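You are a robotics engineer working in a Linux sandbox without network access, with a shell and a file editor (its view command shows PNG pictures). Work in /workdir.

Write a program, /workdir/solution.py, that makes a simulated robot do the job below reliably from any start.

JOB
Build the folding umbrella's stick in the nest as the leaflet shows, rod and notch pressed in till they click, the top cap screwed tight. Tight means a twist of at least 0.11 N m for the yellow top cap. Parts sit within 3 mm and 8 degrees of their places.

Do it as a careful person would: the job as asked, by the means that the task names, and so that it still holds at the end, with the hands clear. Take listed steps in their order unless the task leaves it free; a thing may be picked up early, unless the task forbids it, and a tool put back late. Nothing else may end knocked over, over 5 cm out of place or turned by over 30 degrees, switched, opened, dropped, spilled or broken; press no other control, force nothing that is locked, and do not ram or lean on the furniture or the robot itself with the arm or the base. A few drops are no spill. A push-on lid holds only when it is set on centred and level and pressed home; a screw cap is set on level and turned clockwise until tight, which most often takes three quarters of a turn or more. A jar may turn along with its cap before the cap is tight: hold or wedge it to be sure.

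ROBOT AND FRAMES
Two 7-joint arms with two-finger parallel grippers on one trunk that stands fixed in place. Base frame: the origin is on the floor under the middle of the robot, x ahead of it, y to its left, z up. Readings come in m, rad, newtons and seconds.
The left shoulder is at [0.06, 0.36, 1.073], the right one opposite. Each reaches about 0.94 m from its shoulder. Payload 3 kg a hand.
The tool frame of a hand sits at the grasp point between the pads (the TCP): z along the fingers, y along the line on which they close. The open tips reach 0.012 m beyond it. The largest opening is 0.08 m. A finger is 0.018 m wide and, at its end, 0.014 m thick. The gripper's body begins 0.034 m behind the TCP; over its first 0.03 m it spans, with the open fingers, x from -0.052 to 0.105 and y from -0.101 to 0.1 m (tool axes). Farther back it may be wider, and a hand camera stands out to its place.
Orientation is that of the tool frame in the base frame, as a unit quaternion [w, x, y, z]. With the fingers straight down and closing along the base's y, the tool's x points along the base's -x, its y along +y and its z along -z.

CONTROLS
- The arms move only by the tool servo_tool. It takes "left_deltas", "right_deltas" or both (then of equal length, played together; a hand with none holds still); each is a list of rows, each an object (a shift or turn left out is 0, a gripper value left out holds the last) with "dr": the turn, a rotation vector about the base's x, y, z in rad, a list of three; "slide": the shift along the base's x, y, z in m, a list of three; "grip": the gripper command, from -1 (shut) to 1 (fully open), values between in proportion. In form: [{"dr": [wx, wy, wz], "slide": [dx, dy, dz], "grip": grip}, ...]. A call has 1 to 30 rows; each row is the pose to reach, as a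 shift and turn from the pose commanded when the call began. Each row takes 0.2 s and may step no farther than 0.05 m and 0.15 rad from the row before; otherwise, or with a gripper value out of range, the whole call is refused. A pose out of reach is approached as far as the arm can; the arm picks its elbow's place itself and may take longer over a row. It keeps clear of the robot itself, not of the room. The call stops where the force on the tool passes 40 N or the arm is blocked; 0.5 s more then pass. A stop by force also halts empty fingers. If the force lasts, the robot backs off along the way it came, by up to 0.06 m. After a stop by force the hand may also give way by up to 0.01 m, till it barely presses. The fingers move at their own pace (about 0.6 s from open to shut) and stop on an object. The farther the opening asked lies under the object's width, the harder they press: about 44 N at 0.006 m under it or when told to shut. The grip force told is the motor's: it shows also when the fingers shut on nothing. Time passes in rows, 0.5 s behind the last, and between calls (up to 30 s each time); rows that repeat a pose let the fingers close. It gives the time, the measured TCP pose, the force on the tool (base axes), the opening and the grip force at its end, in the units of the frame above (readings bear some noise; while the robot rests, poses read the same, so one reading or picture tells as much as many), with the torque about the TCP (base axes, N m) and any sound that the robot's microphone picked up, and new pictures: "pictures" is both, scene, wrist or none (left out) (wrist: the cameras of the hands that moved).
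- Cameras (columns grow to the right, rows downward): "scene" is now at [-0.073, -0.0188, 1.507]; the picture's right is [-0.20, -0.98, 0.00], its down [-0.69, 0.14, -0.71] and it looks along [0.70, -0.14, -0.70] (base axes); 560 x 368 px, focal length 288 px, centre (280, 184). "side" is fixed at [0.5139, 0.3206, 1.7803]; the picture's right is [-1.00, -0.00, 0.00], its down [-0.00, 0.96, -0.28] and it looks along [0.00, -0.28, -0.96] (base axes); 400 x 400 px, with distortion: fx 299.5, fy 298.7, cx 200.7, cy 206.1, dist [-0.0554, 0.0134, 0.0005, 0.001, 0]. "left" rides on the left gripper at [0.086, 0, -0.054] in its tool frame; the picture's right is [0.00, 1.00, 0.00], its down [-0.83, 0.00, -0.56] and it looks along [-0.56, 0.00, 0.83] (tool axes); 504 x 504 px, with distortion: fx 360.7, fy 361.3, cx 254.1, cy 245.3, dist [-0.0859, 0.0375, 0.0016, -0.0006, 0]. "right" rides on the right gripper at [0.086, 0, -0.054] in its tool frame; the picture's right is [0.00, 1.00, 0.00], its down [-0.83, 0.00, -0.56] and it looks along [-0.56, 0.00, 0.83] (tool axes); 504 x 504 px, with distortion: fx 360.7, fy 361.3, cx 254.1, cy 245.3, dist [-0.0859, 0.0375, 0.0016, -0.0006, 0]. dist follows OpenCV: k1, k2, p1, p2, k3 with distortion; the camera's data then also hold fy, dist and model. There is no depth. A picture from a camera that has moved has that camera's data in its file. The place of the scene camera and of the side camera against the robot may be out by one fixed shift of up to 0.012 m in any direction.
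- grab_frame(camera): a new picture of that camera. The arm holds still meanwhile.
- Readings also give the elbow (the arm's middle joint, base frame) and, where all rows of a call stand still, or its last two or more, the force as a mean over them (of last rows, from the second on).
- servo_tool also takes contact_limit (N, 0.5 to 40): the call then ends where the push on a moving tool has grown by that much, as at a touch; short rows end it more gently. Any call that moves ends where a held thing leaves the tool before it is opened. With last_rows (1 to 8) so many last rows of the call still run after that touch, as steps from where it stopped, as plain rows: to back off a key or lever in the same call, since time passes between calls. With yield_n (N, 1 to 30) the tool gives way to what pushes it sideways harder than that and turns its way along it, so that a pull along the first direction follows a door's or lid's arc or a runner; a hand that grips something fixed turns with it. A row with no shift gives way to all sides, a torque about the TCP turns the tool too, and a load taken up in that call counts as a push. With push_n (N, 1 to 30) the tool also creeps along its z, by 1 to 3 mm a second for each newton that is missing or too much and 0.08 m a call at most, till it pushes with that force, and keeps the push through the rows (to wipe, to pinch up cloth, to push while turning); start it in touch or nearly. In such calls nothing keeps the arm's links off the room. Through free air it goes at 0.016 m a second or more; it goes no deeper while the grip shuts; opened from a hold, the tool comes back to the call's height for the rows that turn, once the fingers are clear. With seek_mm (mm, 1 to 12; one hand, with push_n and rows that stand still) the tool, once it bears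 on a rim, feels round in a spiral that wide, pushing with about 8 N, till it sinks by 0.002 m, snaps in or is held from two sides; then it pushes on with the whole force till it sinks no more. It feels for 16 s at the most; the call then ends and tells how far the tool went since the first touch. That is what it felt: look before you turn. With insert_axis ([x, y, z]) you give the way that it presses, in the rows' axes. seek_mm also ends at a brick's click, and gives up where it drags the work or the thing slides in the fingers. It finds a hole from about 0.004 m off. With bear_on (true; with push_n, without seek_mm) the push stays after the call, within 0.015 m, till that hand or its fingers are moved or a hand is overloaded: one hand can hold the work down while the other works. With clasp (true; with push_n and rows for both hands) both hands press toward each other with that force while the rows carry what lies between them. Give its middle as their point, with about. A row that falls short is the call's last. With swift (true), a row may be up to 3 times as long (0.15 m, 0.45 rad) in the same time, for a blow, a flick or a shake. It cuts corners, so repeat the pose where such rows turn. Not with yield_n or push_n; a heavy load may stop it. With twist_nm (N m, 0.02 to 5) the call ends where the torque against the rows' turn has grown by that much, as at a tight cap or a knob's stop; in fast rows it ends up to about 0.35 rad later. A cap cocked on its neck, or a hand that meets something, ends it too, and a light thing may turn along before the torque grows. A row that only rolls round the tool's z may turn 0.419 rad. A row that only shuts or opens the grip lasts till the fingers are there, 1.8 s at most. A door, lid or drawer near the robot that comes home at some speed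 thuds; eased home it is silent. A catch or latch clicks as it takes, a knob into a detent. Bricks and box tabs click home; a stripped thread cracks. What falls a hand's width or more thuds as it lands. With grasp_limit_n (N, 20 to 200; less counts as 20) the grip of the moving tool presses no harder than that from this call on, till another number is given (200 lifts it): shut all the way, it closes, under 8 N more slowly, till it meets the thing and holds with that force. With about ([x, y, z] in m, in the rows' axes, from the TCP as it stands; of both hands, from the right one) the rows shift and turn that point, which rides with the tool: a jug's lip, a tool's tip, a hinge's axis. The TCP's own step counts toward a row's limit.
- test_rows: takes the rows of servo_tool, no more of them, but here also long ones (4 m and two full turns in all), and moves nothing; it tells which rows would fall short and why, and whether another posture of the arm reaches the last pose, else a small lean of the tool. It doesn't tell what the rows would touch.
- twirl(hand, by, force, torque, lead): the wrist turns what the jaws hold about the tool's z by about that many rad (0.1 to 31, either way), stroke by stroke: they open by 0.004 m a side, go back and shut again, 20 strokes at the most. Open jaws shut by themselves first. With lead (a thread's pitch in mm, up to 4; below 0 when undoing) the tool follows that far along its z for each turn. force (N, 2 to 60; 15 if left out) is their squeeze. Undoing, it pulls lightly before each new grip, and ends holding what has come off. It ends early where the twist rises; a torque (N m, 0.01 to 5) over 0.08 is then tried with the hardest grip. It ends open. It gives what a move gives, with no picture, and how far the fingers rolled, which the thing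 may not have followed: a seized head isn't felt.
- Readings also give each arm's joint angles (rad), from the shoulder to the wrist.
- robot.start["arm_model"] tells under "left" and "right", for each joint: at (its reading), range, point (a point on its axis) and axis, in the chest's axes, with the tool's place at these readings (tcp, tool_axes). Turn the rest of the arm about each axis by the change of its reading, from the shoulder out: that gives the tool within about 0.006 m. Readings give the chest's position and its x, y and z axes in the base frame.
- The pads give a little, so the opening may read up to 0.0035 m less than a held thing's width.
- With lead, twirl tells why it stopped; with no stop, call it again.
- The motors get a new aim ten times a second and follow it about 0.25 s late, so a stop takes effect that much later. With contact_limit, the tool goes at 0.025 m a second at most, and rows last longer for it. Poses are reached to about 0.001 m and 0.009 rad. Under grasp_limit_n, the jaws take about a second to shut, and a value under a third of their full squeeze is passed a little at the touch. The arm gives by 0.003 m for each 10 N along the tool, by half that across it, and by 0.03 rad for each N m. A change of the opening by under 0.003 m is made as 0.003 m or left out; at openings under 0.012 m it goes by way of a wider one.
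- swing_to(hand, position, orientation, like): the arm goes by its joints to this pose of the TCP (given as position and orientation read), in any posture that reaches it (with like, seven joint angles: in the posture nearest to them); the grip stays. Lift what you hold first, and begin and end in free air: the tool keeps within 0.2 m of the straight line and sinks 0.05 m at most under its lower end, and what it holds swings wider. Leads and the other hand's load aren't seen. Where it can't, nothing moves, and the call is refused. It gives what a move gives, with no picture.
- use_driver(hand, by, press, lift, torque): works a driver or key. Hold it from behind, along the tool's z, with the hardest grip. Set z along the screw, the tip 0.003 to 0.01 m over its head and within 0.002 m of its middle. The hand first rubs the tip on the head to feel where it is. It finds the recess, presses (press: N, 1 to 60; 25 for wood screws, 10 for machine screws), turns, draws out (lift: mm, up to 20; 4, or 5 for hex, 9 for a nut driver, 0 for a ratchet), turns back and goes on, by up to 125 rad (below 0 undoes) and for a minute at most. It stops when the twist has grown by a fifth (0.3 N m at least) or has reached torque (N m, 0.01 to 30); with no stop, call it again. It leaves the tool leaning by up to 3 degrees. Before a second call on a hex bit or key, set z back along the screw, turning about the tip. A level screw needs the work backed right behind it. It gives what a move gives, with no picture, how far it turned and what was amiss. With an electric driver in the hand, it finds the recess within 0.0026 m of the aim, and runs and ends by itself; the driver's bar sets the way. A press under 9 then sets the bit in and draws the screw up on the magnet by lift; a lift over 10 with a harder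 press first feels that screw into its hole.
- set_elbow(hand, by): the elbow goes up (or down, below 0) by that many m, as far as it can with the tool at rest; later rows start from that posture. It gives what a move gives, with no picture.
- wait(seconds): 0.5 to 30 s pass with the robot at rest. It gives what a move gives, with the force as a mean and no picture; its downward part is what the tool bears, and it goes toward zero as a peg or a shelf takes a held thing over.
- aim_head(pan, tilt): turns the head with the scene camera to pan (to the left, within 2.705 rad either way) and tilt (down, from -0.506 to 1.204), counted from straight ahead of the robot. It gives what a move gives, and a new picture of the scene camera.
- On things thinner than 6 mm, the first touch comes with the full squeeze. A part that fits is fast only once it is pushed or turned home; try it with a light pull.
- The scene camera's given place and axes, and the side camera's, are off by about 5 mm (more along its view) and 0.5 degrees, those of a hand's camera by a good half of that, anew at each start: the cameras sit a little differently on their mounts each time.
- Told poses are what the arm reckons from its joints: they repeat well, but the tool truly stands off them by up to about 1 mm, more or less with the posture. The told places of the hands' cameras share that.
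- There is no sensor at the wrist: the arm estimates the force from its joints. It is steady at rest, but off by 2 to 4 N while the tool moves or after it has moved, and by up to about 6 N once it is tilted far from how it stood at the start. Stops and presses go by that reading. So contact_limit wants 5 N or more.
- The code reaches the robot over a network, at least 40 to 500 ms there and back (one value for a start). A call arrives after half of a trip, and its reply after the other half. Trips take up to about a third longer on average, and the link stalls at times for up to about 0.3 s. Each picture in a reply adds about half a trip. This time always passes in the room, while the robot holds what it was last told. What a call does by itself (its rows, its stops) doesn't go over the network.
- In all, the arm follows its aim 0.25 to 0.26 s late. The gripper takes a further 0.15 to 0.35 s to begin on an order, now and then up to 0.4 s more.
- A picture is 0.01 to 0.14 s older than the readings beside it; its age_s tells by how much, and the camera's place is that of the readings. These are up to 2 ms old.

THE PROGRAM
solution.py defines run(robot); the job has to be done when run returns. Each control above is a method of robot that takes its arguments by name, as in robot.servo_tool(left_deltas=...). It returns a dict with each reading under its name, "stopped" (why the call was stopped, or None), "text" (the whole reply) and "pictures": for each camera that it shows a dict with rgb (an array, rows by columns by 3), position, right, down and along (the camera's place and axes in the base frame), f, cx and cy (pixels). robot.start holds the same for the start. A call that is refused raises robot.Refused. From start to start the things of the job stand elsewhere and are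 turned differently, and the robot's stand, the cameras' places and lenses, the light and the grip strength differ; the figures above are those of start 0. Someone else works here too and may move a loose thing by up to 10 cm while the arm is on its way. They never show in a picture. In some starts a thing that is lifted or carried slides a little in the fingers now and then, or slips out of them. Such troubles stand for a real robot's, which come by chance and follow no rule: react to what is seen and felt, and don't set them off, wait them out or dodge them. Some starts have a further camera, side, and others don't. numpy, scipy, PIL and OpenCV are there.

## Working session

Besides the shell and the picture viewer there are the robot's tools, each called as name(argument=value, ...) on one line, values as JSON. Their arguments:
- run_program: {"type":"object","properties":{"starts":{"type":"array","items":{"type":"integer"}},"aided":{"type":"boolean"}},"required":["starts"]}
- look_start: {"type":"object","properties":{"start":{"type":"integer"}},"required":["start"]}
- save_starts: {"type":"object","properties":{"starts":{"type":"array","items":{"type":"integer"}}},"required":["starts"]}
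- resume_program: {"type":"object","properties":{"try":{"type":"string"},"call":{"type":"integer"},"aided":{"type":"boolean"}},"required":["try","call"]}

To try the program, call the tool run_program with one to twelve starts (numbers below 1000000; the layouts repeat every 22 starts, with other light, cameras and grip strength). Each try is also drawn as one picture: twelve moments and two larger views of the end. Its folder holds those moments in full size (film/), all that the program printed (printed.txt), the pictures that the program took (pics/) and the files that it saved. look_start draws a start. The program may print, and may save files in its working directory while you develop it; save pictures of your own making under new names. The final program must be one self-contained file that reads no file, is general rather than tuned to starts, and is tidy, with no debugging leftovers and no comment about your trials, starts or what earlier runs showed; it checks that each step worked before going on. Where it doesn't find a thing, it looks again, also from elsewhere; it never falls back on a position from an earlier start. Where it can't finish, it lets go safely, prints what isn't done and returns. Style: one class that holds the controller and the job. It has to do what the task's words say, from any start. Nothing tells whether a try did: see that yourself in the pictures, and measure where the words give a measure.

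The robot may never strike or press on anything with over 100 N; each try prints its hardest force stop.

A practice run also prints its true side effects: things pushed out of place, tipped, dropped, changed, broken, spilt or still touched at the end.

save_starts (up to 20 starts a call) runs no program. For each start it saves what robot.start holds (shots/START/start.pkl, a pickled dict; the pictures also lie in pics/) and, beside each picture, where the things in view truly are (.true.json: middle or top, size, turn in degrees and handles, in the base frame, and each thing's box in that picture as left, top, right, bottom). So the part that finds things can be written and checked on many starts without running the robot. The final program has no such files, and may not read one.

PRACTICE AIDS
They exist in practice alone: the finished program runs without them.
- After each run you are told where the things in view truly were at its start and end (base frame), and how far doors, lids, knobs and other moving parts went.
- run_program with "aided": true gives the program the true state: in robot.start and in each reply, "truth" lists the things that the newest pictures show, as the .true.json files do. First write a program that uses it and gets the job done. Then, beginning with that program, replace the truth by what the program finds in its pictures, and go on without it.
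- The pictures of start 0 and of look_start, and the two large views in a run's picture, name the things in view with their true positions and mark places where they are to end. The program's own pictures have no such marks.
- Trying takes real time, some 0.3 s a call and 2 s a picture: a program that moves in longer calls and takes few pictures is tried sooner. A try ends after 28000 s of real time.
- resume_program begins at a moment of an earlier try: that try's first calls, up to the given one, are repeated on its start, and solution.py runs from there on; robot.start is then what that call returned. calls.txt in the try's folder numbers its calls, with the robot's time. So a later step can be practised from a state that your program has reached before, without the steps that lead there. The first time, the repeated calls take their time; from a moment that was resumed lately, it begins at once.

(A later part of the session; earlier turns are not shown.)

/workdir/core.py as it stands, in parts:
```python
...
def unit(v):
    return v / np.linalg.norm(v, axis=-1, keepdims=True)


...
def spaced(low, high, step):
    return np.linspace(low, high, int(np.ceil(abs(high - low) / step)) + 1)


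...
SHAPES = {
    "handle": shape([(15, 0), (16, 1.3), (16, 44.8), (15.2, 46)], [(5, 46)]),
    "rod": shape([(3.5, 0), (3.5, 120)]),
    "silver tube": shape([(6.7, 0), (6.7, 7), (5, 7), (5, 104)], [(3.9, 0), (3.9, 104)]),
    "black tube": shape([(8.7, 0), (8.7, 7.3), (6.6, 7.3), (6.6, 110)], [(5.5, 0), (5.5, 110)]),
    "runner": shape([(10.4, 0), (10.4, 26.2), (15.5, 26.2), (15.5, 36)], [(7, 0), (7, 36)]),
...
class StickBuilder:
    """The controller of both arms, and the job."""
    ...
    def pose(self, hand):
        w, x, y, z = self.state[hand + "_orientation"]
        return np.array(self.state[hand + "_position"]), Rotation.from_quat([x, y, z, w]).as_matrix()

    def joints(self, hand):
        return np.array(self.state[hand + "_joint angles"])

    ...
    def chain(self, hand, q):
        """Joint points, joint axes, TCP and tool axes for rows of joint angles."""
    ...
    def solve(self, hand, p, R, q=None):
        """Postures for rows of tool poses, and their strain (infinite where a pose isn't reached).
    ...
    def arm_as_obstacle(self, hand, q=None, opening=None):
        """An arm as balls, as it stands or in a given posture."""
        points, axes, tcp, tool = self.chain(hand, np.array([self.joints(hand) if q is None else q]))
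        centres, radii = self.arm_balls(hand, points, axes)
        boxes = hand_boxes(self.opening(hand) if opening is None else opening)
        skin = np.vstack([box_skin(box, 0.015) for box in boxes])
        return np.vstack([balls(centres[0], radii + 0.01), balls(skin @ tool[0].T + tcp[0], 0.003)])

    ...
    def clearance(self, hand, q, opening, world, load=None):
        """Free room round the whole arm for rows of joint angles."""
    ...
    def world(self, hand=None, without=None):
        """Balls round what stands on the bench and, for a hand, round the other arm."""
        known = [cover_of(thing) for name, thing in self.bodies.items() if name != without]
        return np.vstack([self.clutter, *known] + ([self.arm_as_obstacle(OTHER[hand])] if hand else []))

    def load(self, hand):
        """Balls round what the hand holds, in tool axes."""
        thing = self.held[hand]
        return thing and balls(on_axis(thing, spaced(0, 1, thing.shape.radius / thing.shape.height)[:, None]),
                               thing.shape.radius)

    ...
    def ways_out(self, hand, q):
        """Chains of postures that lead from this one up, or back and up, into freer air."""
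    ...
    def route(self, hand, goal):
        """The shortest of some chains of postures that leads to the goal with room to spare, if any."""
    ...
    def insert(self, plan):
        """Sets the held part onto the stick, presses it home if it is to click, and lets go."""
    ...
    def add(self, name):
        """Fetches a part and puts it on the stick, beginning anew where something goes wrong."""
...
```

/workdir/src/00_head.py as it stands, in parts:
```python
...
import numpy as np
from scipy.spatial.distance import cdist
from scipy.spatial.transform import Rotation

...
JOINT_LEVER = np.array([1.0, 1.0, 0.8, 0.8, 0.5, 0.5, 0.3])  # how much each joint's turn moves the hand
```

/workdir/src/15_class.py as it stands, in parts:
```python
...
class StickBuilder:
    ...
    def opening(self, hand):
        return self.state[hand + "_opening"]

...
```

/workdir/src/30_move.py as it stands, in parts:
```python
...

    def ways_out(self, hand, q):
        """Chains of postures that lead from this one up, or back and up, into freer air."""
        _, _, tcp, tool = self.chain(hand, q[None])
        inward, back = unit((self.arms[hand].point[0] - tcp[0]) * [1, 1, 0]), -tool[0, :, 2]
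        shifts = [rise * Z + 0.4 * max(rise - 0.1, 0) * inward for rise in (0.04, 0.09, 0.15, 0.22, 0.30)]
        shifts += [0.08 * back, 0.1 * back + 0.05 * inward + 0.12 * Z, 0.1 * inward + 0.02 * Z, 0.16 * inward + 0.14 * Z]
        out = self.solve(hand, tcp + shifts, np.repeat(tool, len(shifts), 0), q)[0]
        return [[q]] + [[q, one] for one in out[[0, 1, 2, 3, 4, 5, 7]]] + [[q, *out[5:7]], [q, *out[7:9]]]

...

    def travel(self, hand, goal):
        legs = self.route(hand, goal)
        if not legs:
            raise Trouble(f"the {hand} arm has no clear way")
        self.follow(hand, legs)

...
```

```bash
cd /workdir && cat tools/dev.py tools/mk.sh tools/plans.py tools/off.py tools/fits.py; ls runs | tail -5; ls runs/017_start0 | head -50
```

```text
import pickle, time, traceback
_LOG = open('log.txt', 'w')
np.set_printoptions(suppress=True, linewidth=220, precision=2)
_NAMES = {'handle': 'yellow handle', 'runner': 'blue runner', 'notch': 'grey notch', 'cap': 'yellow top cap', 'rod': 'thin inner rod', 'silver tube': 'silver tube', 'black tube': 'black tube', 'rosette': 'white rosette', 'nest': 'handle nest', 'board': 'stick parts board', 'leaflet': 'stick leaflet'}
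def log(*a):
    print(*[np.round(x, 2) if isinstance(x, (np.ndarray, float)) else x for x in a], file=_LOG, flush=True)

class Dev(StickBuilder):
    ncall = 0; depth = 0; nshot = 0; T = {}; stack = []; t0 = time.time()
    def say(self, *a): log(f"{self.ncall:3d} {self.state['time_s']:5.0f} " + '  ' * len(self.stack), *a)
    def call(self, control, **k):
        self.ncall += 1
        r = super().call(control, **k)
        for t in r.get('truth') or []: self.T[t['name']] = t
        heard = [l for l in r['text'].split('\n') if 'heard' in l]
        if r['stopped'] or heard or control == 'twirl' or k.get('contact_limit'):
            h = k.get('hand') or ('left' if 'left_deltas' in k else 'right')
            self.say('.', control, h, r['stopped'], heard, self.pose(h)[0] * 1000, 'F', self.force(h), 'open', self.opening(h) * 1000)
        return r
    def truth(self, thing):
        t = self.T.get(_NAMES.get(thing.name))
        return '' if not t or thing.name not in PARTS else f"err {(on_axis(thing, .5) - t['centre']) * 1000} true tilt {t['tilt']}"
    def tell(self, t): return f"{t.name} {t.p * 1000} tilt {np.degrees(angle_between(t.R[:, 2], Z)):.1f} s {getattr(t, 'support', 0):.2f} lead {getattr(t, 'lead', 0):.2f} {self.truth(t)}"
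    def fit(self, thing, views, ways, slack=0.0, others=(), **k):
        r = super().fit(thing, views, ways, slack, others, **k)
        if self.stack and self.stack[-1] not in ('learn_bench', 'inspect', 'locate', 'candidates', 'recognise'):
            self.say('fit', self.tell(r), 'moved', (r.p - thing.p) * 1000, 'sd', np.sqrt(np.diag(r.doubt)[:3]) * 1000, 'off', np.ravel(r.offsets))
            self.dump(r, views, others)
        return r
    def dump(self, r, views, others):
        ims = []
        for v, off in zip(views, r.offsets):
            v = Record(**vars(v)); v.offset = off
            c = on_axis(r, .5); u = self.project(v, c); mm = max(30, r.shape.height * 620)
            s = 150 / (mm / 1000 / max((c - v.p) @ v.R[:, 2], .02) * v.focal[0])
            M = np.array([[s, 0, 150 - s * u[0]], [0, s, 150 - s * u[1]]])
            im = cv2.warpAffine((255 * (v.rgb / 255) ** .8).astype(np.uint8), M, (300, 300), flags=cv2.INTER_CUBIC)
            for x in self.outline(v, r, others)[1] @ M[:, :2].T + M[:, 2]: cv2.circle(im, (int(x[0] * 16), int(x[1] * 16)), 10, (255, 0, 0), -1, cv2.LINE_AA, 4)
            cv2.putText(im, f"{self.ncall} {self.stack[-1]} {r.name} {v.hand[0]} {r.support:.2f}", (3, 14), 0, .45, (0, 255, 0), 1)
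            ims.append(im)
        self.nshot += 1
        cv2.imwrite(f"fit_{self.ncall:03d}_{self.nshot:03d}.jpg", np.hstack(ims)[:, :, ::-1])
    def save(self, tag):
        d = {k: v for k, v in vars(self).items() if k != 'robot'}
        d['state'] = {k: v for k, v in self.state.items() if k != 'pictures'}
        d['bodies'] = {k: Record(**{a: b for a, b in vars(v).items() if a != 'shape'}) for k, v in self.bodies.items()}
        pickle.dump(d, open(f'state_{self.ncall:03d}_{tag}.pkl', 'wb'))

def _wrap(name):
    f = getattr(StickBuilder, name)
    def g(self, *a, **k):
        words = [x for x in a if isinstance(x, str)]
        if name in ('add', 'screw_cap'): self.say('=====', name, *words, f'real {time.time() - self.t0:.0f}s'); self.save((words or ['screw'])[0].split()[0])
        elif name not in ('measure', 'choose_plan', 'lower', 'press', 'watch', 'inspect', 'candidates', 'recognise', 'locate'): self.say(name, *words)
        self.stack.append(name); t0 = time.time()
        try: r = f(self, *a, **k)
        except Trouble as e:
            if not getattr(e, 'told', 0): self.say('TROUBLE', e); e.told = 1
            raise
        finally: self.stack.pop()
        if name == 'inspect': self.say('inspect', *words, r and self.tell(r))
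        if name == 'candidates': self.say('candidates', *[self.tell(t) for t in r])
        if name == 'choose_plan': self.say('plan', r.hand, 'stick' if r.to_stick else 'STAGE', f"cost {r.cost:.2f} ({r.pick.cost:.2f},{r.put.cost:.2f}) lean {np.degrees(np.arctan2(r.held.R[0, 2], -r.held.R[2, 2])):.0f} foot", r.held.p * 1000, 'to', r.put.p * 1000, f"tilt {np.degrees(angle_between((r.put.R @ r.held.R)[:, 2], Z)):.0f} {time.time() - t0:.0f}s")
        if name in ('lower', 'press', 'watch'): self.say(name, r, *([self.in_hand(a[0]).p * 1000, 'F', self.force(a[0]), self.truth(self.in_hand(a[0]))] if name != 'watch' else [self.pose(a[0])[0] * 1000]))
        return r
    setattr(Dev, name, g)
for _n in 'learn_bench candidates recognise inspect locate choose_plan pick put_down insert watch measure line_up lower press confirm add recover screw_cap hold_notch let_go overview'.split():
    if hasattr(StickBuilder, _n): _wrap(_n)

def run(robot):
    b = Dev(robot)
    for t in robot.start.get('truth') or []: b.T[t['name']] = t
    import cProfile, pstats; pr = cProfile.Profile(); pr.enable()
    try: b.build()
    except Trouble as e: print('FAILED', e); log('FAILED', e)
    except Exception: log(traceback.format_exc()); print(traceback.format_exc()[-600:])
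    pr.disable(); pstats.Stats(pr, stream=open('prof.txt', 'w')).sort_stats('cumtime').print_stats(60)
    b.save('end'); log('end', b.done, f'real {time.time() - b.t0:.0f}s')
cd /workdir && cat src/00_head.py src/10_helpers.py src/12_shapes.py src/1[5-9]*.py src/[2-8]*.py > core.py && cat core.py "$@" > solution.py
import sys; sys.path.insert(0,'/workdir/tools')
from off import *
import core
ims=[]
for n in map(int,sys.argv[1:]):
    d,b,V=setup(n,False); S=[v for v in V if v.tag=='survey']
    b.overview=lambda stray: S; b.glide=lambda *a,**k: None
    t0=time.time(); b.learn_bench(); print(n,'bench',b.bench,len(b.clutter),len(b.bare_wood),f'{time.time()-t0:.1f}s')
    im=np.zeros((340,520,3),np.uint8); px=lambda p:(int((.45-p[1])*500),int((1.09-p[0])*500))
    for p in b.bare_wood: cv2.circle(im,px(p),1,(0,120,0),-1)
    for p in b.clutter[1:]: cv2.circle(im,px(p),2,(int(80+(p[2]-.72)*1300),0,int(255-(p[2]-.72)*1900)),-1)
    for k,t in b.bodies.items():
        for p in cover_of(t): cv2.circle(im,px(p),0,(255,255,0) if k in PARTS else (200,200,200),-1)
    ims.append(im)
    for name in PARTS:
        if name not in ON_BOARD:
            C=[v for v in V if v.tag==NAMES[name]]; t=C[-1].truth.get(NAMES[name])
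            p=t and b.recognise(name,C,np.array(t['centre']))
            if p and p.support>.33: b.bodies[name]=b.settled(p,2.5*MM)
        t0=time.time(); pl=b.plan(name,[b.stick_goal(name)],105); kind='direct'
        if pl.cost>5: pl=b.plan(name,b.bench_goals(name),180); kind='STAGE'
        tilt=np.degrees(np.arccos(b.bodies[name].R[2,2]))
        if pl.cost<99: print(f"   {name:12s} tilt {tilt:4.0f} {kind} {pl.hand} cost {pl.cost:.2f} ({pl.pick.cost:.2f},{pl.put.cost:.2f}) lean {np.degrees(np.arctan2(pl.held.R[0,2],-pl.held.R[2,2])):.0f} foot {pl.held.p*1000} put tilt {np.degrees(np.arccos(np.clip((pl.put.R@pl.held.R)[2,2],-1,1))):.0f} {pl.put.p} {time.time()-t0:.1f}s")
        else: print('   ',name,'NONE',f'{time.time()-t0:.1f}s')
        nest=b.bodies['nest']; b.bodies[name]=body(name,nest.p+PARTS[name].seat*Z)
mont(ims,3,'v/a.png')
import sys,time; sys.path.insert(0,'/workdir/tools'); sys.path.insert(0,'/workdir')
from data import *
from core import *
np.set_printoptions(suppress=True,linewidth=200,precision=2)
NAMES={'handle':'yellow handle','runner':'blue runner','notch':'grey notch','cap':'yellow top cap','rod':'thin inner rod','silver tube':'silver tube','black tube':'black tube','rosette':'white rosette','nest':'handle nest','board':'stick parts board','leaflet':'stick leaflet'}
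def setup(n,cal=True):
    d=load(n); b=StickBuilder(Record(start=d['start'])); b.bench=.72
    V=[]
    for s in d['shots']:
        b.state.update(s['state']); v=b.view(s['hand'],s['pic']); v.tag=s['tag']; v.truth={t['name']:t for t in s['truth']}; V.append(v)
    if cal:
        for h in OTHER:
            vs=[v for v in V if v.hand==h]; b.calibrate(h,[v for v in vs if v.tag=='survey'])
            for v in vs:
                if v.tag!='survey': v.p=v.p+v.hands[list(OTHER).index(h)][1]@b.arms[h].eye_error
    return d,b,V
def draw(b,v,things,c=None,mm=36,size=300,offsets=None):
    v=Record(**vars(v))
    if offsets is not None: v.offset=offsets
    if c is None: s=size/v.size[0]; u=v.size/2-.5
    else:
        u=b.project(v,np.array(c)); s=size/2/(mm/1000/((c-v.p)@v.R[:,2])*v.focal[0])
    M=np.array([[s,0,size/2-s*u[0]],[0,s,size/2-s*u[1]]])
    im=cv2.warpAffine((255*(v.rgb/255)**.8).astype(np.uint8),M,(size,size),flags=cv2.INTER_CUBIC)
    for t in things:
        _,px,_,_=b.outline(v,t,[o for o in things if o is not t])
        for x in px@M[:,:2].T+M[:,2]: cv2.circle(im,(int(x[0]*16),int(x[1]*16)),12,(255,0,0),-1,cv2.LINE_AA,4)
    return im
import sys,glob,cv2,numpy as np
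sys.path.insert(0,'/workdir/tools'); from mont import mont
run=glob.glob(f'/workdir/runs/{sys.argv[1]}*')[0]; lo=int(sys.argv[2]) if len(sys.argv)>2 else 0; hi=int(sys.argv[3]) if len(sys.argv)>3 else 999
ims=[]
for f in sorted(glob.glob(run+'/fit_*.jpg')):
    if lo<=int(f.split('fit_')[1][:3])<=hi:
        im=cv2.imread(f)[:,:,::-1]; ims+=[im[:,k:k+300] for k in range(0,im.shape[1],300)]
print(len(ims)); mont(ims[:24],6 if len(ims)>8 else 4,'/workdir/v/a.png')
015_start6
015_start7
015_start9
016_start0
017_start0
calls.txt
film
film.png
fit_047_001.jpg
fit_059_002.jpg
fit_059_003.jpg
fit_061_004.jpg
fit_061_005.jpg
fit_067_006.jpg
fit_074_007.jpg
fit_084_008.jpg
fit_084_009.jpg
fit_093_010.jpg
fit_100_011.jpg
fit_108_012.jpg
fit_108_013.jpg
fit_114_014.jpg
fit_117_015.jpg
fit_127_016.jpg
fit_127_017.jpg
fit_133_018.jpg
log.txt
pics
printed.txt
prof.txt
solution.py
state_017_handle.pkl
state_067_rod.pkl
state_093_silver.pkl
state_114_black.pkl
state_133_end.pkl
state_133_runner.pkl
```

```bash
cd /workdir && cut -c1-200 runs/017_start0/log.txt | sed 's/ lead 0.00//; s/true tilt//; s/   */ /g'
```

```text
 0 0 learn_bench
 2 3 overview
 17 28 candidates handle [ 575.22 -312.62 720.52] tilt 0.7 s 0.74 lead 0.20 err [ 1.17 -0.33 0.52] 0
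 17 28 candidates runner [ 693.22 -279.3 732.42] tilt 0.5 s 0.59 lead 0.33 err [ 1.1 -1.21 0.42] 0
 17 28 candidates notch [ 730.96 -352.12 720.92] tilt 3.5 s 0.35 lead 0.06 err [1.42 0.16 0.89] 0 notch [ 729.85 -353.36 720.46] tilt 0.7 s 0.36 lead 0.06 err [ 0.66 -0.34 0.46] tru
 17 28 candidates cap [ 563.49 -158.5 720.57] tilt 1.1 s 0.57 lead 0.21 err [0.42 0.36 0.97] 0
 17 28 ===== add handle real 28s
 23 52 inspect handle None
 23 52 overview
 39 80 candidates handle [ 615.24 -348.09 720.62] tilt 1.1 s 0.75 lead 0.21 err [1.09 0.34 0.62] 0
 44 90 inspect handle handle [ 613.87 -347.06 720.37] tilt 0.2 s 0.71 lead 0.21 err [-0.17 0.9 0.37] 0
 44 90 plan right stick cost 0.32 (0.11,0.21) lean 0 foot [ 0. 0. 38.5] to [720.45 30.53 776.83] tilt 0 1s
 44 90 pick handle
 47 96 fit handle [ 614.56 -347.31 720.99] tilt 0.2 s 0.61 err [0.51 0.65 0.99] 0 moved [ 0.69 -0.24 0.62] sd [0.1 0.08 0.15] off [0. 0.]
 49 100 . servo_tool right None [] [ 614.4 -347.2 759.6] F [ 0.4 -1. 1.3] open 42.0
 51 103 insert
 58 118 watch True [549.7 55.8 819.1]
 58 118 line_up right
 59 118 fit nest [719.23 30.34 738.09] tilt 0.8 s 0.55 moved [-1.21 -0.18 -0.24] sd [0.36 0.28 0.21] off [-1.03 -0.83 -1.38 1.47]
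 59 118 fit handle [719.68 29.79 766.75] tilt 1.1 s 0.61 err [-0.17 0.23 1.75] 1 moved [-0.54 -0.76 0.26] sd [0.04 0.08 0.07] off [-1.03 -0.83 -1.38 1.47]
 61 121 fit nest [719.23 30.11 737.93] tilt 0.9 s 0.57 moved [-0. -0.23 -0.17] sd [0.35 0.27 0.21] off [-0.72 -0.65 -1.06 1.48]
 61 121 fit handle [718.77 30.44 766.07] tilt 0.3 s 0.61 err [-0.34 0.39 1.07] 1 moved [ 0.06 -0.07 0.04] sd [0.04 0.08 0.07] off [-0.72 -0.65 -1.06 1.48]
 64 125 . servo_tool right None [] [719.8 30.5 777.8] F [-2.5 -1.7 5.9] open 31.5
 64 125 lower (np.True_, False) [719.46 29.93 739.58] F [-2.5 -1.7 5.9] err [-0.65 -0.06 1.58] 0
 64 125 let_go right
 66 128 confirm handle
 67 129 fit handle [719.17 29.37 740.07] tilt 0.5 s 0.54 err [-0.7 -0.47 2.07] 0 moved [ 0.17 -0.76 2.14] sd [0.35 0.34 0.29] off [-1.9 -3.18 -0.84 0.49]
 67 129 ===== add rod real 105s
 67 129 plan right stick cost 0.37 (0.18,0.19) lean 0 foot [ 0. 0. 112.5] to [719.17 29.37 874.43] tilt 0 1s
 67 129 pick rod
 74 141 fit rod [764.99 -95.77 732.35] tilt 0.0 s 0.30 err [-0.01 0.23 0.35] 0 moved [-0.57 -0.07 0.01] sd [0.14 0.21 0.2 ] off [0. 0.]
 76 145 . servo_tool right None [] [765. -96.3 845.1] F [ 1.3 -2.8 0.2] open 17.5
 78 148 insert
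 83 161 watch True [606.1 23.3 841.8]
 83 161 line_up right
 84 162 fit handle [719.43 29.32 738.26] tilt 0.2 s 0.64 err [-0.64 -0.71 0.26] 0 moved [ 0.25 -0.04 0.33] sd [0.58 0.54 0.28] off [-0.72 -0.62 -1.24 2.39]
 84 162 fit rod [719.12 29.05 797.61] tilt 0.2 s 0.60 err [ 0.1 -0.16 0.61] 0 moved [-0.42 -0.77 0.07] sd [0.05 0.05 0.14] off [-0.72 -0.62 -1.24 2.39]
 87 166 . servo_tool right None [] [720. 29.6 876.4] F [-1.4 -1.2 5.6] open 6.0
 87 166 lower (np.True_, False) [719.44 29.51 763.62] F [-1.4 -1.2 5.6] err [-0.48 -0.63 0.61] 0
 89 168 . servo_tool right None ['heard: snap'] [720.9 30.1 875. ] F [-1.4 -2.1 15.4] open 6.0
 90 169 press True [720.55 30.56 762.31] F [-0.1 -0.9 6.1] err [0.25 0.13 0.31] 0
 90 169 let_go right
 92 173 confirm rod
 93 173 fit rod [720.41 29.75 762.35] tilt 0.3 s 0.53 err [ 0.2 -0.01 0.35] 0 moved [1.11 0.49 0.42] sd [0.42 0.41 0.37] off [-0.91 1.15 -0.53 1.28]
 93 173 ===== add silver tube real 142s
 93 173 plan right stick cost 0.70 (0.16,0.54) lean 0 foot [ 0. 0. 96.5] to [720.41 29.75 880.43] tilt 0 1s
 93 173 pick silver tube
100 187 fit silver tube [ 760.21 -154.95 732.45] tilt 0.0 s 0.49 err [0.21 1.05 0.45] 0 moved [-0.29 0.53 0.12] sd [0.09 0.14 0.18] off [0. 0.]
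102 191 . servo_tool right None [] [ 760.1 -154.6 829.5] F [-0.8 -1.6 -0.1] open 20.0
104 194 insert
107 199 watch False [ 440. 419.8 1100. ]
107 199 line_up right
108 204 fit rod [720.24 29.77 761.91] tilt 0.2 s 0.47 err [ 0.22 0.01 -0.09] 0 moved [-0.17 0.02 -0.02] sd [0.77 0.71 0.3 ] off [-0.31 -0.24]
108 204 fit silver tube [719.71 29.3 896.77] tilt 0.5 s 0.54 err [-0.54 0.7 1.77] 0 moved [-0.47 -0.21 1.52] sd [0.43 0.04 0.41] off [-0.31 -0.24]
111 211 . servo_tool right None [] [721.4 31.3 881.6] F [-0.3 0. 5.5] open 9.2
111 211 lower (np.True_, False) [720.71 30.7 785.97] F [-0.3 0. 5.5] err [-0.54 0.1 1.97] 0
111 211 let_go right
113 215 confirm silver tube
114 215 fit silver tube [720.28 30.19 784.98] tilt 0.4 s 0.54 err [-0.44 0.35 0.98] 0 moved [ 0.09 -0.06 1.05] sd [0.55 0.41 0.66] off [-0.02 0.14]
114 215 ===== add black tube real 182s
114 215 plan right stick cost 0.50 (0.15,0.20) lean 0 foot [ 0. 0. 107.5] to [720.28 30.19 898.43] tilt 0 1s
114 215 pick black tube
117 221 fit black tube [ 755.34 -214.8 732.36] tilt 0.0 s 0.52 err [1.34 0.2 0.36] 0 moved [-0.11 0.47 0.03] sd [0.09 0.13 0.18] off [0. 0.]
119 224 . servo_tool right None [] [ 755.7 -215.3 839.6] F [ 0.1 -1.4 0.6] open 23.2
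121 227 insert
126 238 watch True [642.8 14.7 899.5]
126 238 line_up right
127 239 fit silver tube [720.64 30.33 783.91] tilt 0.3 s 0.47 err [-0.56 0.17 -0.09] 0 moved [ 0.36 0.14 -0.01] sd [0.56 0.54 0.27] off [-0.43 0.77 -1.08 0.89]
127 239 fit black tube [719.42 29.13 903.45] tilt 0.1 s 0.58 err [-0.46 0.21 1.45] 0 moved [-0.96 -0.95 0.59] sd [0.04 0.04 0.07] off [-0.43 0.77 -1.08 0.89]
130 247 . servo_tool right None [] [720.8 31.4 898.4] F [ 0.6 -1.2 5. ] open 12.3
130 247 lower (np.True_, False) [720.22 30.53 791.85] F [ 0.6 -1.2 5. ] err [-0.66 0.61 0.85] 0
130 247 let_go right
132 250 confirm black tube
133 250 fit black tube [720.86 30.75 791.67] tilt 0.2 s 0.58 err [-0.07 0.92 0.67] 0 moved [0.62 0.75 0.74] sd [0.27 0.34 0.24] off [-0.69 2.3 -0.19 0.52]
133 250 ===== add runner real 214s
133 250 TROUBLE the left arm has no clear way
133 250 recover
133 250 TROUBLE no recovery
FAILED no recovery
end ['handle', 'rod', 'silver tube', 'black tube'] real 216s
```

View /workdir/runs/017_start0/film.png

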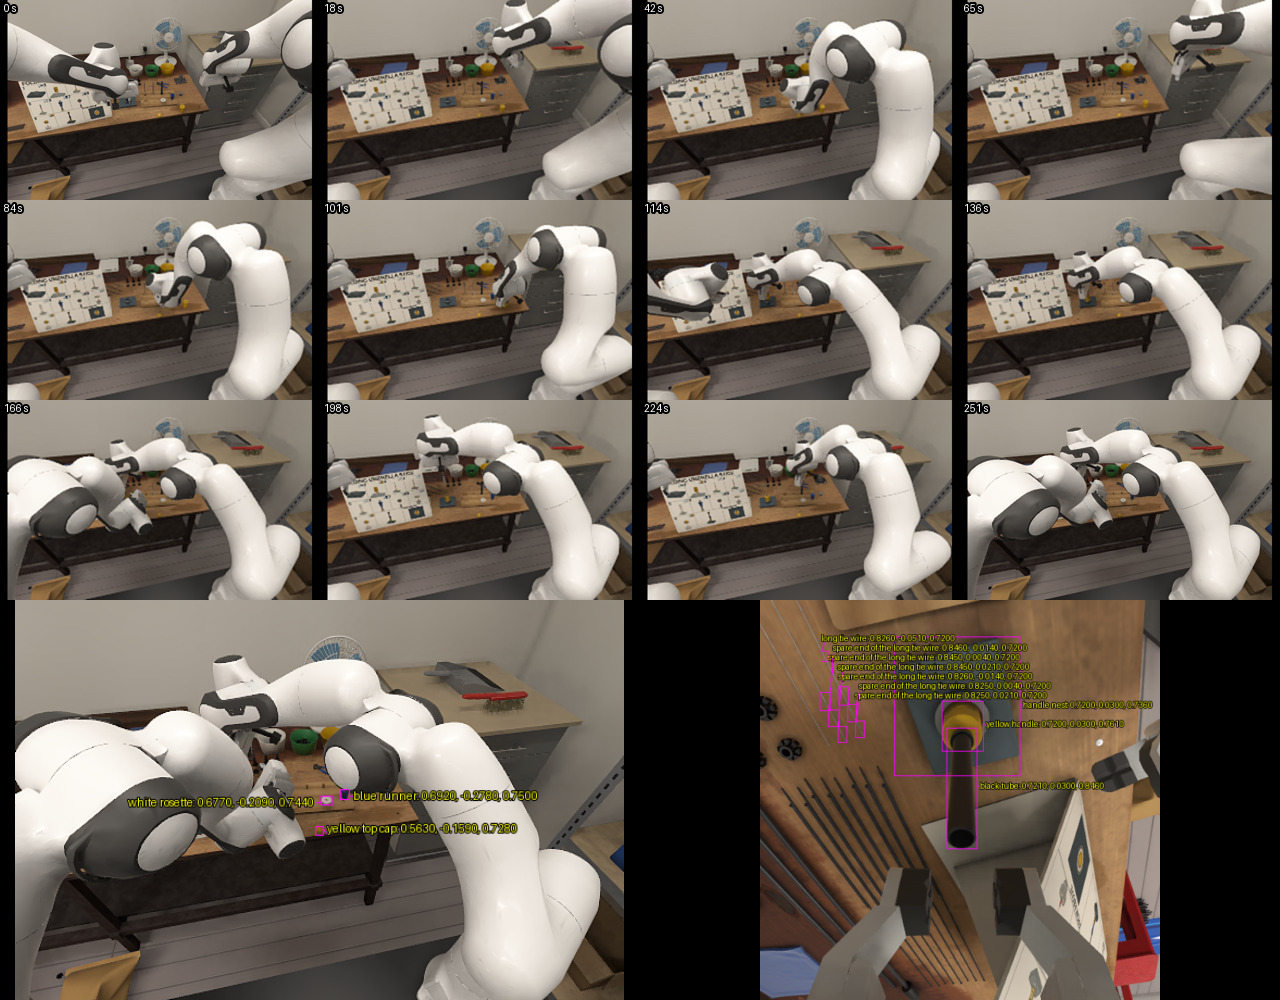

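```bash
cd /workdir && cat > tools/st.py <<'EOF'
import sys,pickle,glob,time; sys.path.insert(0,'/workdir'); sys.path.insert(0,'/workdir/tools')
from core import *
np.set_printoptions(suppress=True,linewidth=200,precision=3)
def restore(path):
    d=pickle.load(open(glob.glob('/workdir/runs/'+path)[0],'rb')); b=StickBuilder.__new__(StickBuilder); vars(b).update(d)
    for k,v in b.bodies.items(): v.shape=SHAPES[k]
    return b
EOF
cat > /tmp/a.py <<'EOF'
import sys; sys.path.insert(0,'/workdir/tools')
from st import *
b=restore('017*/state_133_runner.pkl')
h='left'; q=b.joints(h); print(q,b.pose(h), b.pose('right'), b.arms[h].rest, b.arms[h].low,b.arms[h].high)
W=b.world(h); W0=b.world(); O=b.arm_as_obstacle('right')
for ch in b.ways_out(h,q):
    ch=ch+[b.arms[h].rest]
    out=[]
    for a,c in zip(ch,ch[1:]):
        qq=a+np.outer(np.linspace(0,1,12),c-a)
        out.append((b.clearance(h,qq,.08,W0).min().round(3),b.clearance(h,qq,.08,O).min().round(3)))
    print(np.array(out).tolist())
qq=q+np.outer(np.linspace(0,1,12),b.arms[h].rest-q); print(b.chain(h,qq)[2]); print(b.clearance(h,qq,.08,W0),b.clearance(h,qq,.08,O))
t=time.time(); b.route(h,b.arms[h].rest); print(time.time()-t, len(W))
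EOF
python3 /tmp/a.py
```

```text
[ 1.028  0.677 -0.29   1.962 -1.957  1.164  0.55 ] (array([0.643, 0.015, 0.899]), array([[-0.193,  0.154,  0.969],
       [ 0.79 , -0.561,  0.247],
       [ 0.582,  0.813, -0.014]])) (array([0.72 , 0.031, 0.936]), array([[-0.262, -0.965,  0.002],
       [-0.965,  0.262, -0.003],
       [ 0.002, -0.003, -1.   ]])) [-0.162 -0.528  0.005  2.516  0.002  1.153  0.47 ] [-2.862 -1.728 -2.862  0.52  -2.862 -0.576 -3.648] [2.862 1.728 2.862 3.037 2.862 3.124 2.077]
[[0.033, -0.025]]
[[0.06, 0.016], [0.055, -0.036]]
[[0.06, -0.013], [0.06, -0.057]]
[[0.06, -0.038], [0.06, -0.085]]
[[0.06, -0.076], [0.06, -0.076]]
[[0.06, -0.084], [0.06, -0.06]]
[[0.06, 0.028], [0.06, -0.007]]
[[0.06, 0.014], [0.06, 0.019]]
[[0.06, 0.028], [0.036, 0.01], [0.036, -0.018]]
[[0.06, 0.014], [0.038, 0.007], [0.038, 0.006]]
[[0.643 0.015 0.899]
 [0.655 0.089 0.926]
 [0.654 0.158 0.949]
 [0.643 0.221 0.969]
 [0.622 0.275 0.986]
 [0.596 0.319 1.003]
 [0.568 0.354 1.018]
 [0.538 0.38  1.033]
 [0.509 0.398 1.049]
 [0.483 0.41  1.065]
 [0.46  0.417 1.082]
 [0.44  0.42  1.1  ]]
[0.06  0.052 0.033 0.06  0.06  0.06  0.06  0.06  0.06  0.06  0.06  0.06 ] [ 0.028 -0.025 -0.025 -0.017 -0.007  0.012  0.053  0.06   0.06   0.06   0.06   0.06 ]
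1.7175443172454834 9522
```

```bash
cd /workdir && grep -l twirl runs/*/calls.txt; grep -h -i -A3 "twirl" runs/*/log.txt runs/*/printed.txt 2>/dev/null | cut -c1-420 | head -40; grep -h twirl runs/*/calls.txt | cut -c1-200 | head
```

```text
runs/010_start0/calls.txt
runs/011_start0/calls.txt
runs/012_start0/calls.txt
runs/013_start0/calls.txt
## twirl t 204.7 p [0.7207, 0.03, 0.9268] F [0.8, -1.2, -0.6] T [-0.09, 0.23, 0.08] open 0.0115 gf 0.0 ['stops so far: 1, the hardest at 42 N', 'fingers rolled: 2.007', 'strokes: 2']
[0.237, 0.918, 0.487, 1.129, -0.428, 1.175, 1.141]
time_s: 204.7
left_position: [0.5581, 0.0433, 0.9262]
--
## twirl t 226.9 p [0.7211, 0.0305, 0.9267] F [0.1, 0.7, 1.1] T [-0.21, 0.15, 0.12] open 0.0115 gf 0.0 ['stops so far: 1, the hardest at 42 N', 'fingers rolled: 2.007', 'strokes: 3']
[0.286, 0.908, 0.407, 1.117, -0.356, 1.173, 1.002]
     handle z0.738 yaw 69.0 t0 | tube z0.784 yaw 145.0 t0 | tube z0.791 yaw 45.0 t0 | rosette z0.909 yaw 45.0 t0 | notch z0.891 yaw 78.0 t0 | cap z0.72 yaw 45.0 t0
## twirl t 248.2 p [0.7219, 0.0312, 0.9262] F [-0.4, -1.4, 0.3] T [-0.1, 0.14, 0.04] open 0.0115 gf 0.1 ['stops so far: 1, the hardest at 42 N', 'fingers rolled: 2.007', 'strokes: 3']
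[0.325, 0.901, 0.346, 1.114, -0.311, 1.168, 0.862]
     handle z0.738 yaw 69.0 t0 | tube z0.784 yaw 111.0 t0 | tube z0.791 yaw -70.0 t0 | rosette z0.909 yaw -66.0 t0 | notch z0.891 yaw -36.0 t0 | cap z0.72 yaw 45.0 t0
## twirl t 262.6 p [0.7217, 0.0316, 0.9267] F [0.0, -0.9, -0.4] T [-0.06, 0.01, -0.05] open 0.0115 gf 0.0 ['stops so far: 1, the hardest at 42 N', 'fingers rolled: 2.007', 'strokes: 2']
[0.469, 0.883, 0.112, 1.098, -0.112, 1.169, 1.719]
     handle z0.738 yaw 68.0 t0 | tube z0.784 yaw 51.0 t0 | tube z0.791 yaw 179.0 t0 | rosette z0.909 yaw -175.0 t0 | notch z0.891 yaw -148.0 t0 | cap z0.72 yaw 45.0 t0
## twirl t 284.1 p [0.7216, 0.0326, 0.9266] F [-0.2, -1.8, 1.7] T [0.07, 0.2, -0.07] open 0.0118 gf 0.1 ['stops so far: 1, the hardest at 42 N', 'fingers rolled: 2.007', 'strokes: 2']
[0.489, 0.887, 0.082, 1.091, -0.086, 1.173, 1.607]
     handle z0.738 yaw 66.0 t0 | tube z0.784 yaw 2.0 t0 | tube z0.791 yaw 68.0 t0 | rosette z0.909 yaw 78.0 t0 | notch z0.891 yaw 101.0 t0 | cap z0.72 yaw 45.0 t0
## twirl t 304.8 p [0.7215, 0.0309, 0.9273] F [1.2, -1.9, -0.2] T [0.0, 0.26, -0.06] open 0.0118 gf 0.1 ['stops so far: 1, the hardest at 42 N', 'fingers rolled: 2.007', 'strokes: 2']
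[0.499, 0.885, 0.061, 1.089, -0.068, 1.178, 1.489]
     handle z0.738 yaw 65.0 t0 | tube z0.784 yaw -74.0 t0 | tube z0.791 yaw -40.0 t0 | rosette z0.909 yaw -23.0 t0 | notch z0.891 yaw -7.0 t0 | cap z0.72 yaw 45.0 t0
## twirl t 326.1 p [0.721, 0.0313, 0.9279] F [0.1, -3.4, -0.4] T [0.14, 0.25, -0.11] open 0.0115 gf 0.1 ['stops so far: 1, the hardest at 42 N', 'fingers rolled: 2.007', 'strokes: 2']
[0.51, 0.887, 0.047, 1.084, -0.056, 1.185, 1.379]
     handle z0.738 yaw 63.0 t0 | tube z0.784 yaw -139.0 t0 | tube z0.791 yaw -152.0 t0 | rosette z0.909 yaw -134.0 t0 | notch z0.891 yaw -119.0 t0 | cap z0.72 yaw 45.0 t0
## twirl t 347.2 p [0.7208, 0.0314, 0.9277] F [0.3, -0.7, 1.9] T [-0.17, 0.28, 0.04] open 0.0115 gf 0.0 ['stops so far: 1, the hardest at 42 N', 'fingers rolled: 2.007', 'strokes: 3']
[0.511, 0.88, 0.044, 1.096, -0.051, 1.175, 1.265]
     handle z0.738 yaw 63.0 t0 | tube z0.784 yaw 169.0 t0 | tube z0.791 yaw 95.0 t0 | rosette z0.909 yaw 113.0 t0 | notch z0.891 yaw 128.0 t0 | cap z0.72 yaw 45.0 t0
--
## twirl t 215.3 p [0.7194, 0.03, 0.9308] F [0.7, -2.8, 0.0] T [0.16, 0.32, -0.02] open 0.0382 gf 0.0 ['fingers rolled: 1.501', 'strokes: 2']
[0.244, 0.916, 0.476, 1.115, -0.401, 1.194, 0.632] [0.15, -0.44, 0.42] [2.0, -4.4, -5.8]
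     handle z0.738 yaw 70.0 t0 | tube z0.784 yaw -93.0 t0 | tube z0.791 yaw -93.0 t0 | rosette z0.732 yaw 143.0 t180 | notch z0.891 yaw -59.0 t0 | cap z0.917 yaw -41.0 t0
## twirl t 230.7 p [0.7196, 0.0301, 0.9307] F [2.1, -0.5, 0.5] T [-0.09, 0.37, 0.18] open 0.0385 gf 0.1 ['fingers rolled: 1.501', 'strokes: 2']
[0.314, 0.89, 0.356, 1.122, -0.297, 1.173, 1.047] [0.18, -0.31, 0.42] [-0.8, -5.0, -3.1]
     handle z0.738 yaw 70.0 t0 | tube z0.784 yaw -93.0 t0 | tube z0.791 yaw -93.0 t0 | rosette z0.732 yaw 143.0 t180 | notch z0.891 yaw -59.0 t0 | cap z0.916 yaw -127.0 t0
## twirl t 246.1 p [0.7201, 0.0301, 0.9304] F [1.4, -1.6, -0.4] T [-0.11, 0.26, 0.02] open 0.0382 gf 0.1 ['fingers rolled: 1.501', 'strokes: 2']
[0.384, 0.878, 0.241, 1.119, -0.195, 1.166, 1.456] [0.14, -0.28, 0.42] [1.1, -4.2, -3.6]
     handle z0.738 yaw 70.0 t0 | tube z0.784 yaw -95.0 t0 | tube z0.791 yaw -93.0 t0 | rosette z0.732 yaw 143.0 t180 | notch z0.891 yaw -59.0 t0 | cap z0.916 yaw 147.0 t0
## twirl t 269.0 p [0.7196, 0.0303, 0.9305] F [-0.8, -0.9, 1.6] T [-0.01, 0.09, -0.02] open 0.0385 gf 0.0 ['fingers rolled: 1.501', 'strokes: 2']
[0.358, 0.881, 0.281, 1.121, -0.227, 1.169, 0.874] [0.24, -0.46, 0.52] [-1.0, -5.2, -5.6]
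     handle z0.738 yaw 70.0 t0 | tube z0.784 yaw -95.0 t0 | tube z0.791 yaw -93.0 t0 | rosette z0.732 yaw 143.0 t180 | notch z0.891 yaw -59.0 t0 | cap z0.916 yaw 61.0 t0
## twirl t 284.1 p [0.7207, 0.0295, 0.9305] F [-1.1, -0.4, 1.4] T [-0.12, 0.02, -0.03] open 0.0382 gf 0.0 ['fingers rolled: 1.501', 'strokes: 2']
146 204.7 s twirl
148 226.9 s twirl
150 248.2 s twirl
152 262.6 s twirl
154 284.1 s twirl
156 304.8 s twirl
158 326.1 s twirl
160 347.2 s twirl
152 215.3 s twirl
154 230.7 s twirl
```

```bash
cd /workdir && python3 - <<'EOF'
import re
s=open('src/30_move.py').read()
a=s.index('    def ways_out'); b=s.index('    def travel')
s=s[:a]+'''    def stopovers(self, hand, q, count):
        """Postures that lead from this one up, back or inward, and count more that are picked at random."""
        arm, (_, _, tcp, tool) = self.arms[hand], self.chain(hand, q[None])
        ways = np.array([Z, unit((arm.point[0] - tcp[0]) * [1, 1, 0]), -tool[0, :, 2]])
        usual = [(0.04, 0, 0), (0.09, 0, 0), (0.15, 0.02, 0), (0.22, 0.05, 0), (0.3, 0.08, 0), (0, 0, 0.08),
                 (0.12, 0.05, 0.1), (0.02, 0.1, 0), (0.14, 0.16, 0)]
        shifts = np.vstack([usual, 0.25 * self.random.random((count, 3)) ** 2]) @ ways
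        shifts[len(usual):] += self.random.normal(0, 0.04, (count, 3))
        out = self.solve(hand, tcp + shifts, np.repeat(tool, len(shifts), 0), q)[0]
        farther = out[len(usual):] + self.random.random((count, 1)) * (arm.rest - out[len(usual):])
        farther += self.random.normal(0, 0.15, farther.shape)
        return np.vstack([out, np.clip(farther, arm.low + 0.1, arm.high - 0.1)])

    def route(self, hand, goal):
        """A short chain of postures that leads to the goal with room to spare, if one is found."""
        surroundings = self.opening(hand), self.world(hand), self.load(hand)
        ends = np.array([self.joints(hand), goal])
        end_points, end_room = self.chain(hand, ends)[2], self.clearance(hand, ends, *surroundings)

        def spare(q):
            away = cdist(self.chain(hand, q)[2], end_points)
            wanted = np.minimum((end_room - 0.002 + 0.12 * away).min(1), 0.025)
            return self.clearance(hand, q, *surroundings) - wanted

        def clear(a, b, slack):
            q = a + np.outer(spaced(0, 1, 0.035 / max(np.abs((b - a) * JOINT_LEVER).max(), 0.035)), b - a)
            return all(spare(some).min() >= -slack for some in (q[len(q) // 8::4], q))

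        for count, slack in ((0, 0.0), (25, 0.0), (50, 0.008)):
            stops = np.vstack([self.arms[hand].rest, *[self.stopovers(hand, q, count) for q in ends]])
            stops = np.vstack([ends, stops[spare(stops) >= -slack]])
            length, checked = cdist(stops * JOINT_LEVER, stops * JOINT_LEVER) + 0.2, set()
            while len(checked) < 60 + 4 * count:
                total, toward = dijkstra(length, indices=1, return_predecessors=True)
                if np.isinf(total[0]):
                    break
                chain = [0]
                while chain[-1] != 1:
                    chain.append(toward[chain[-1]])
                for i, j in zip(chain, chain[1:]):
                    if (i, j) not in checked and not clear(stops[i], stops[j], slack):
                        length[i, j] = length[j, i] = np.inf
                    checked.add((i, j))
                    if np.isinf(length[i, j]):
                        break
                else:
                    return list(zip(stops[chain], stops[chain[1:]]))
        return None

'''+s[b:]
open('src/30_move.py','w').write(s)
s=open('src/00_head.py').read()
s=s.replace("from scipy.spatial.distance import cdist\n","from scipy.sparse.csgraph import dijkstra\nfrom scipy.spatial.distance import cdist\n")
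open('src/00_head.py','w').write(s)
EOF
sh tools/mk.sh tools/dev.py; cat > /tmp/a.py <<'EOF'
import sys; sys.path.insert(0,'/workdir/tools')
from st import *
b=restore('017*/state_133_runner.pkl')
h='left'
for k in range(6):
    t=time.time(); L=b.route(h,b.arms[h].rest); print(f'{time.time()-t:.1f}', L and [b.chain(h,l[1][None])[2][0] for l in L])
EOF
python3 /tmp/a.py; python3 - <<'EOF'
import json,glob
for n in range(22):
    T={}
    for f in glob.glob(f'/workdir/shots/{n}/**/*.true.json',recursive=True):
        d=json.load(open(f)); d=d if isinstance(d,list) else d.get('things',d)
        for t in d: T[t['name']]=t
    print(n,[ (k[:6],[round(x,3) for x in T[k]['centre'][:2]],T[k].get('yaw',T[k].get('turn'))) for k in ('handle nest','stick leaflet') if k in T],end='; ')
EOF
```

```text
2.2 [array([ 0.566, -0.005,  0.9  ]), array([0.443, 0.228, 0.941]), array([0.44, 0.42, 1.1 ])]
4.2 [array([ 0.558, -0.036,  0.877]), array([0.355, 0.324, 0.956]), array([0.44, 0.42, 1.1 ])]
2.5 [array([0.549, 0.081, 0.874]), array([0.44, 0.42, 1.1 ])]
1.7 [array([0.53 , 0.07 , 0.898]), array([0.44, 0.42, 1.1 ])]
3.0 [array([0.541, 0.027, 0.905]), array([0.473, 0.362, 0.951]), array([0.44, 0.42, 1.1 ])]
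2.5 [array([0.522, 0.059, 0.922]), array([0.44, 0.42, 1.1 ])]
0 [('handle', [0.72, 0.03], -90.0), ('stick ', [0.689, 0.355], -84.0)]; 1 [('handle', [0.77, 0.23], -90.0), ('stick ', [0.745, 0.527], -89.0)]; 2 [('handle', [0.67, 0.08], -90.0), ('stick ', [0.635, 0.371], -90.0)]; 3 [('handle', [0.67, 0.03], -90.0), ('stick ', [0.634, 0.351], -88.0)]; 4 [('handle', [0.72, 0.18], -90.0), ('stick ', [0.681, 0.5], -88.0)]; 5 [('handle', [0.67, 0.08], -90.0), ('stick ', [0.65, 0.381], -91.0)]; 6 [('handle', [0.72, 0.03], -90.0), ('stick ', [0.675, 0.367], -90.0)]; 7 [('handle', [0.72, 0.13], -90.0), ('stick ', [0.693, 0.47], -89.0)]; 8 [('handle', [0.72, 0.23], -90.0)]; 9 [('handle', [0.67, 0.18], -90.0), ('stick ', [0.621, 0.469], -90.0)]; 10 [('handle', [0.77, 0.08], -90.0)]; 11 [('handle', [0.72, 0.18], -90.0), ('stick ', [0.688, 0.514], -93.0)]; 12 [('handle', [0.72, 0.13], -90.0), ('stick ', [0.7, 0.421], -93.0)]; 13 [('handle', [0.67, 0.23], -90.0), ('stick ', [0.638, 0.521], -90.0)]; 14 [('handle', [0.72, 0.03], -90.0)]; 15 [('handle', [0.67, 0.03], -90.0), ('stick ', [0.652, 0.366], -91.0)]; 16 [('handle', [0.67, 0.13], -90.0), ('stick ', [0.631, 0.459], -94.0)]; 17 [('handle', [0.77, 0.23], -90.0), ('stick ', [0.735, 0.563], -93.0)]; 18 [('handle', [0.77, 0.08], -90.0), ('stick ', [0.721, 0.379], -89.0)]; 19 [('handle', [0.67, 0.03], -90.0)]; 20 [('handle', [0.67, 0.08], -90.0), ('stick ', [0.619, 0.41], -92.0)]; 21 [('handle', [0.72, 0.18], -90.0), ('stick ', [0.689, 0.478], -96.0)]; 
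```

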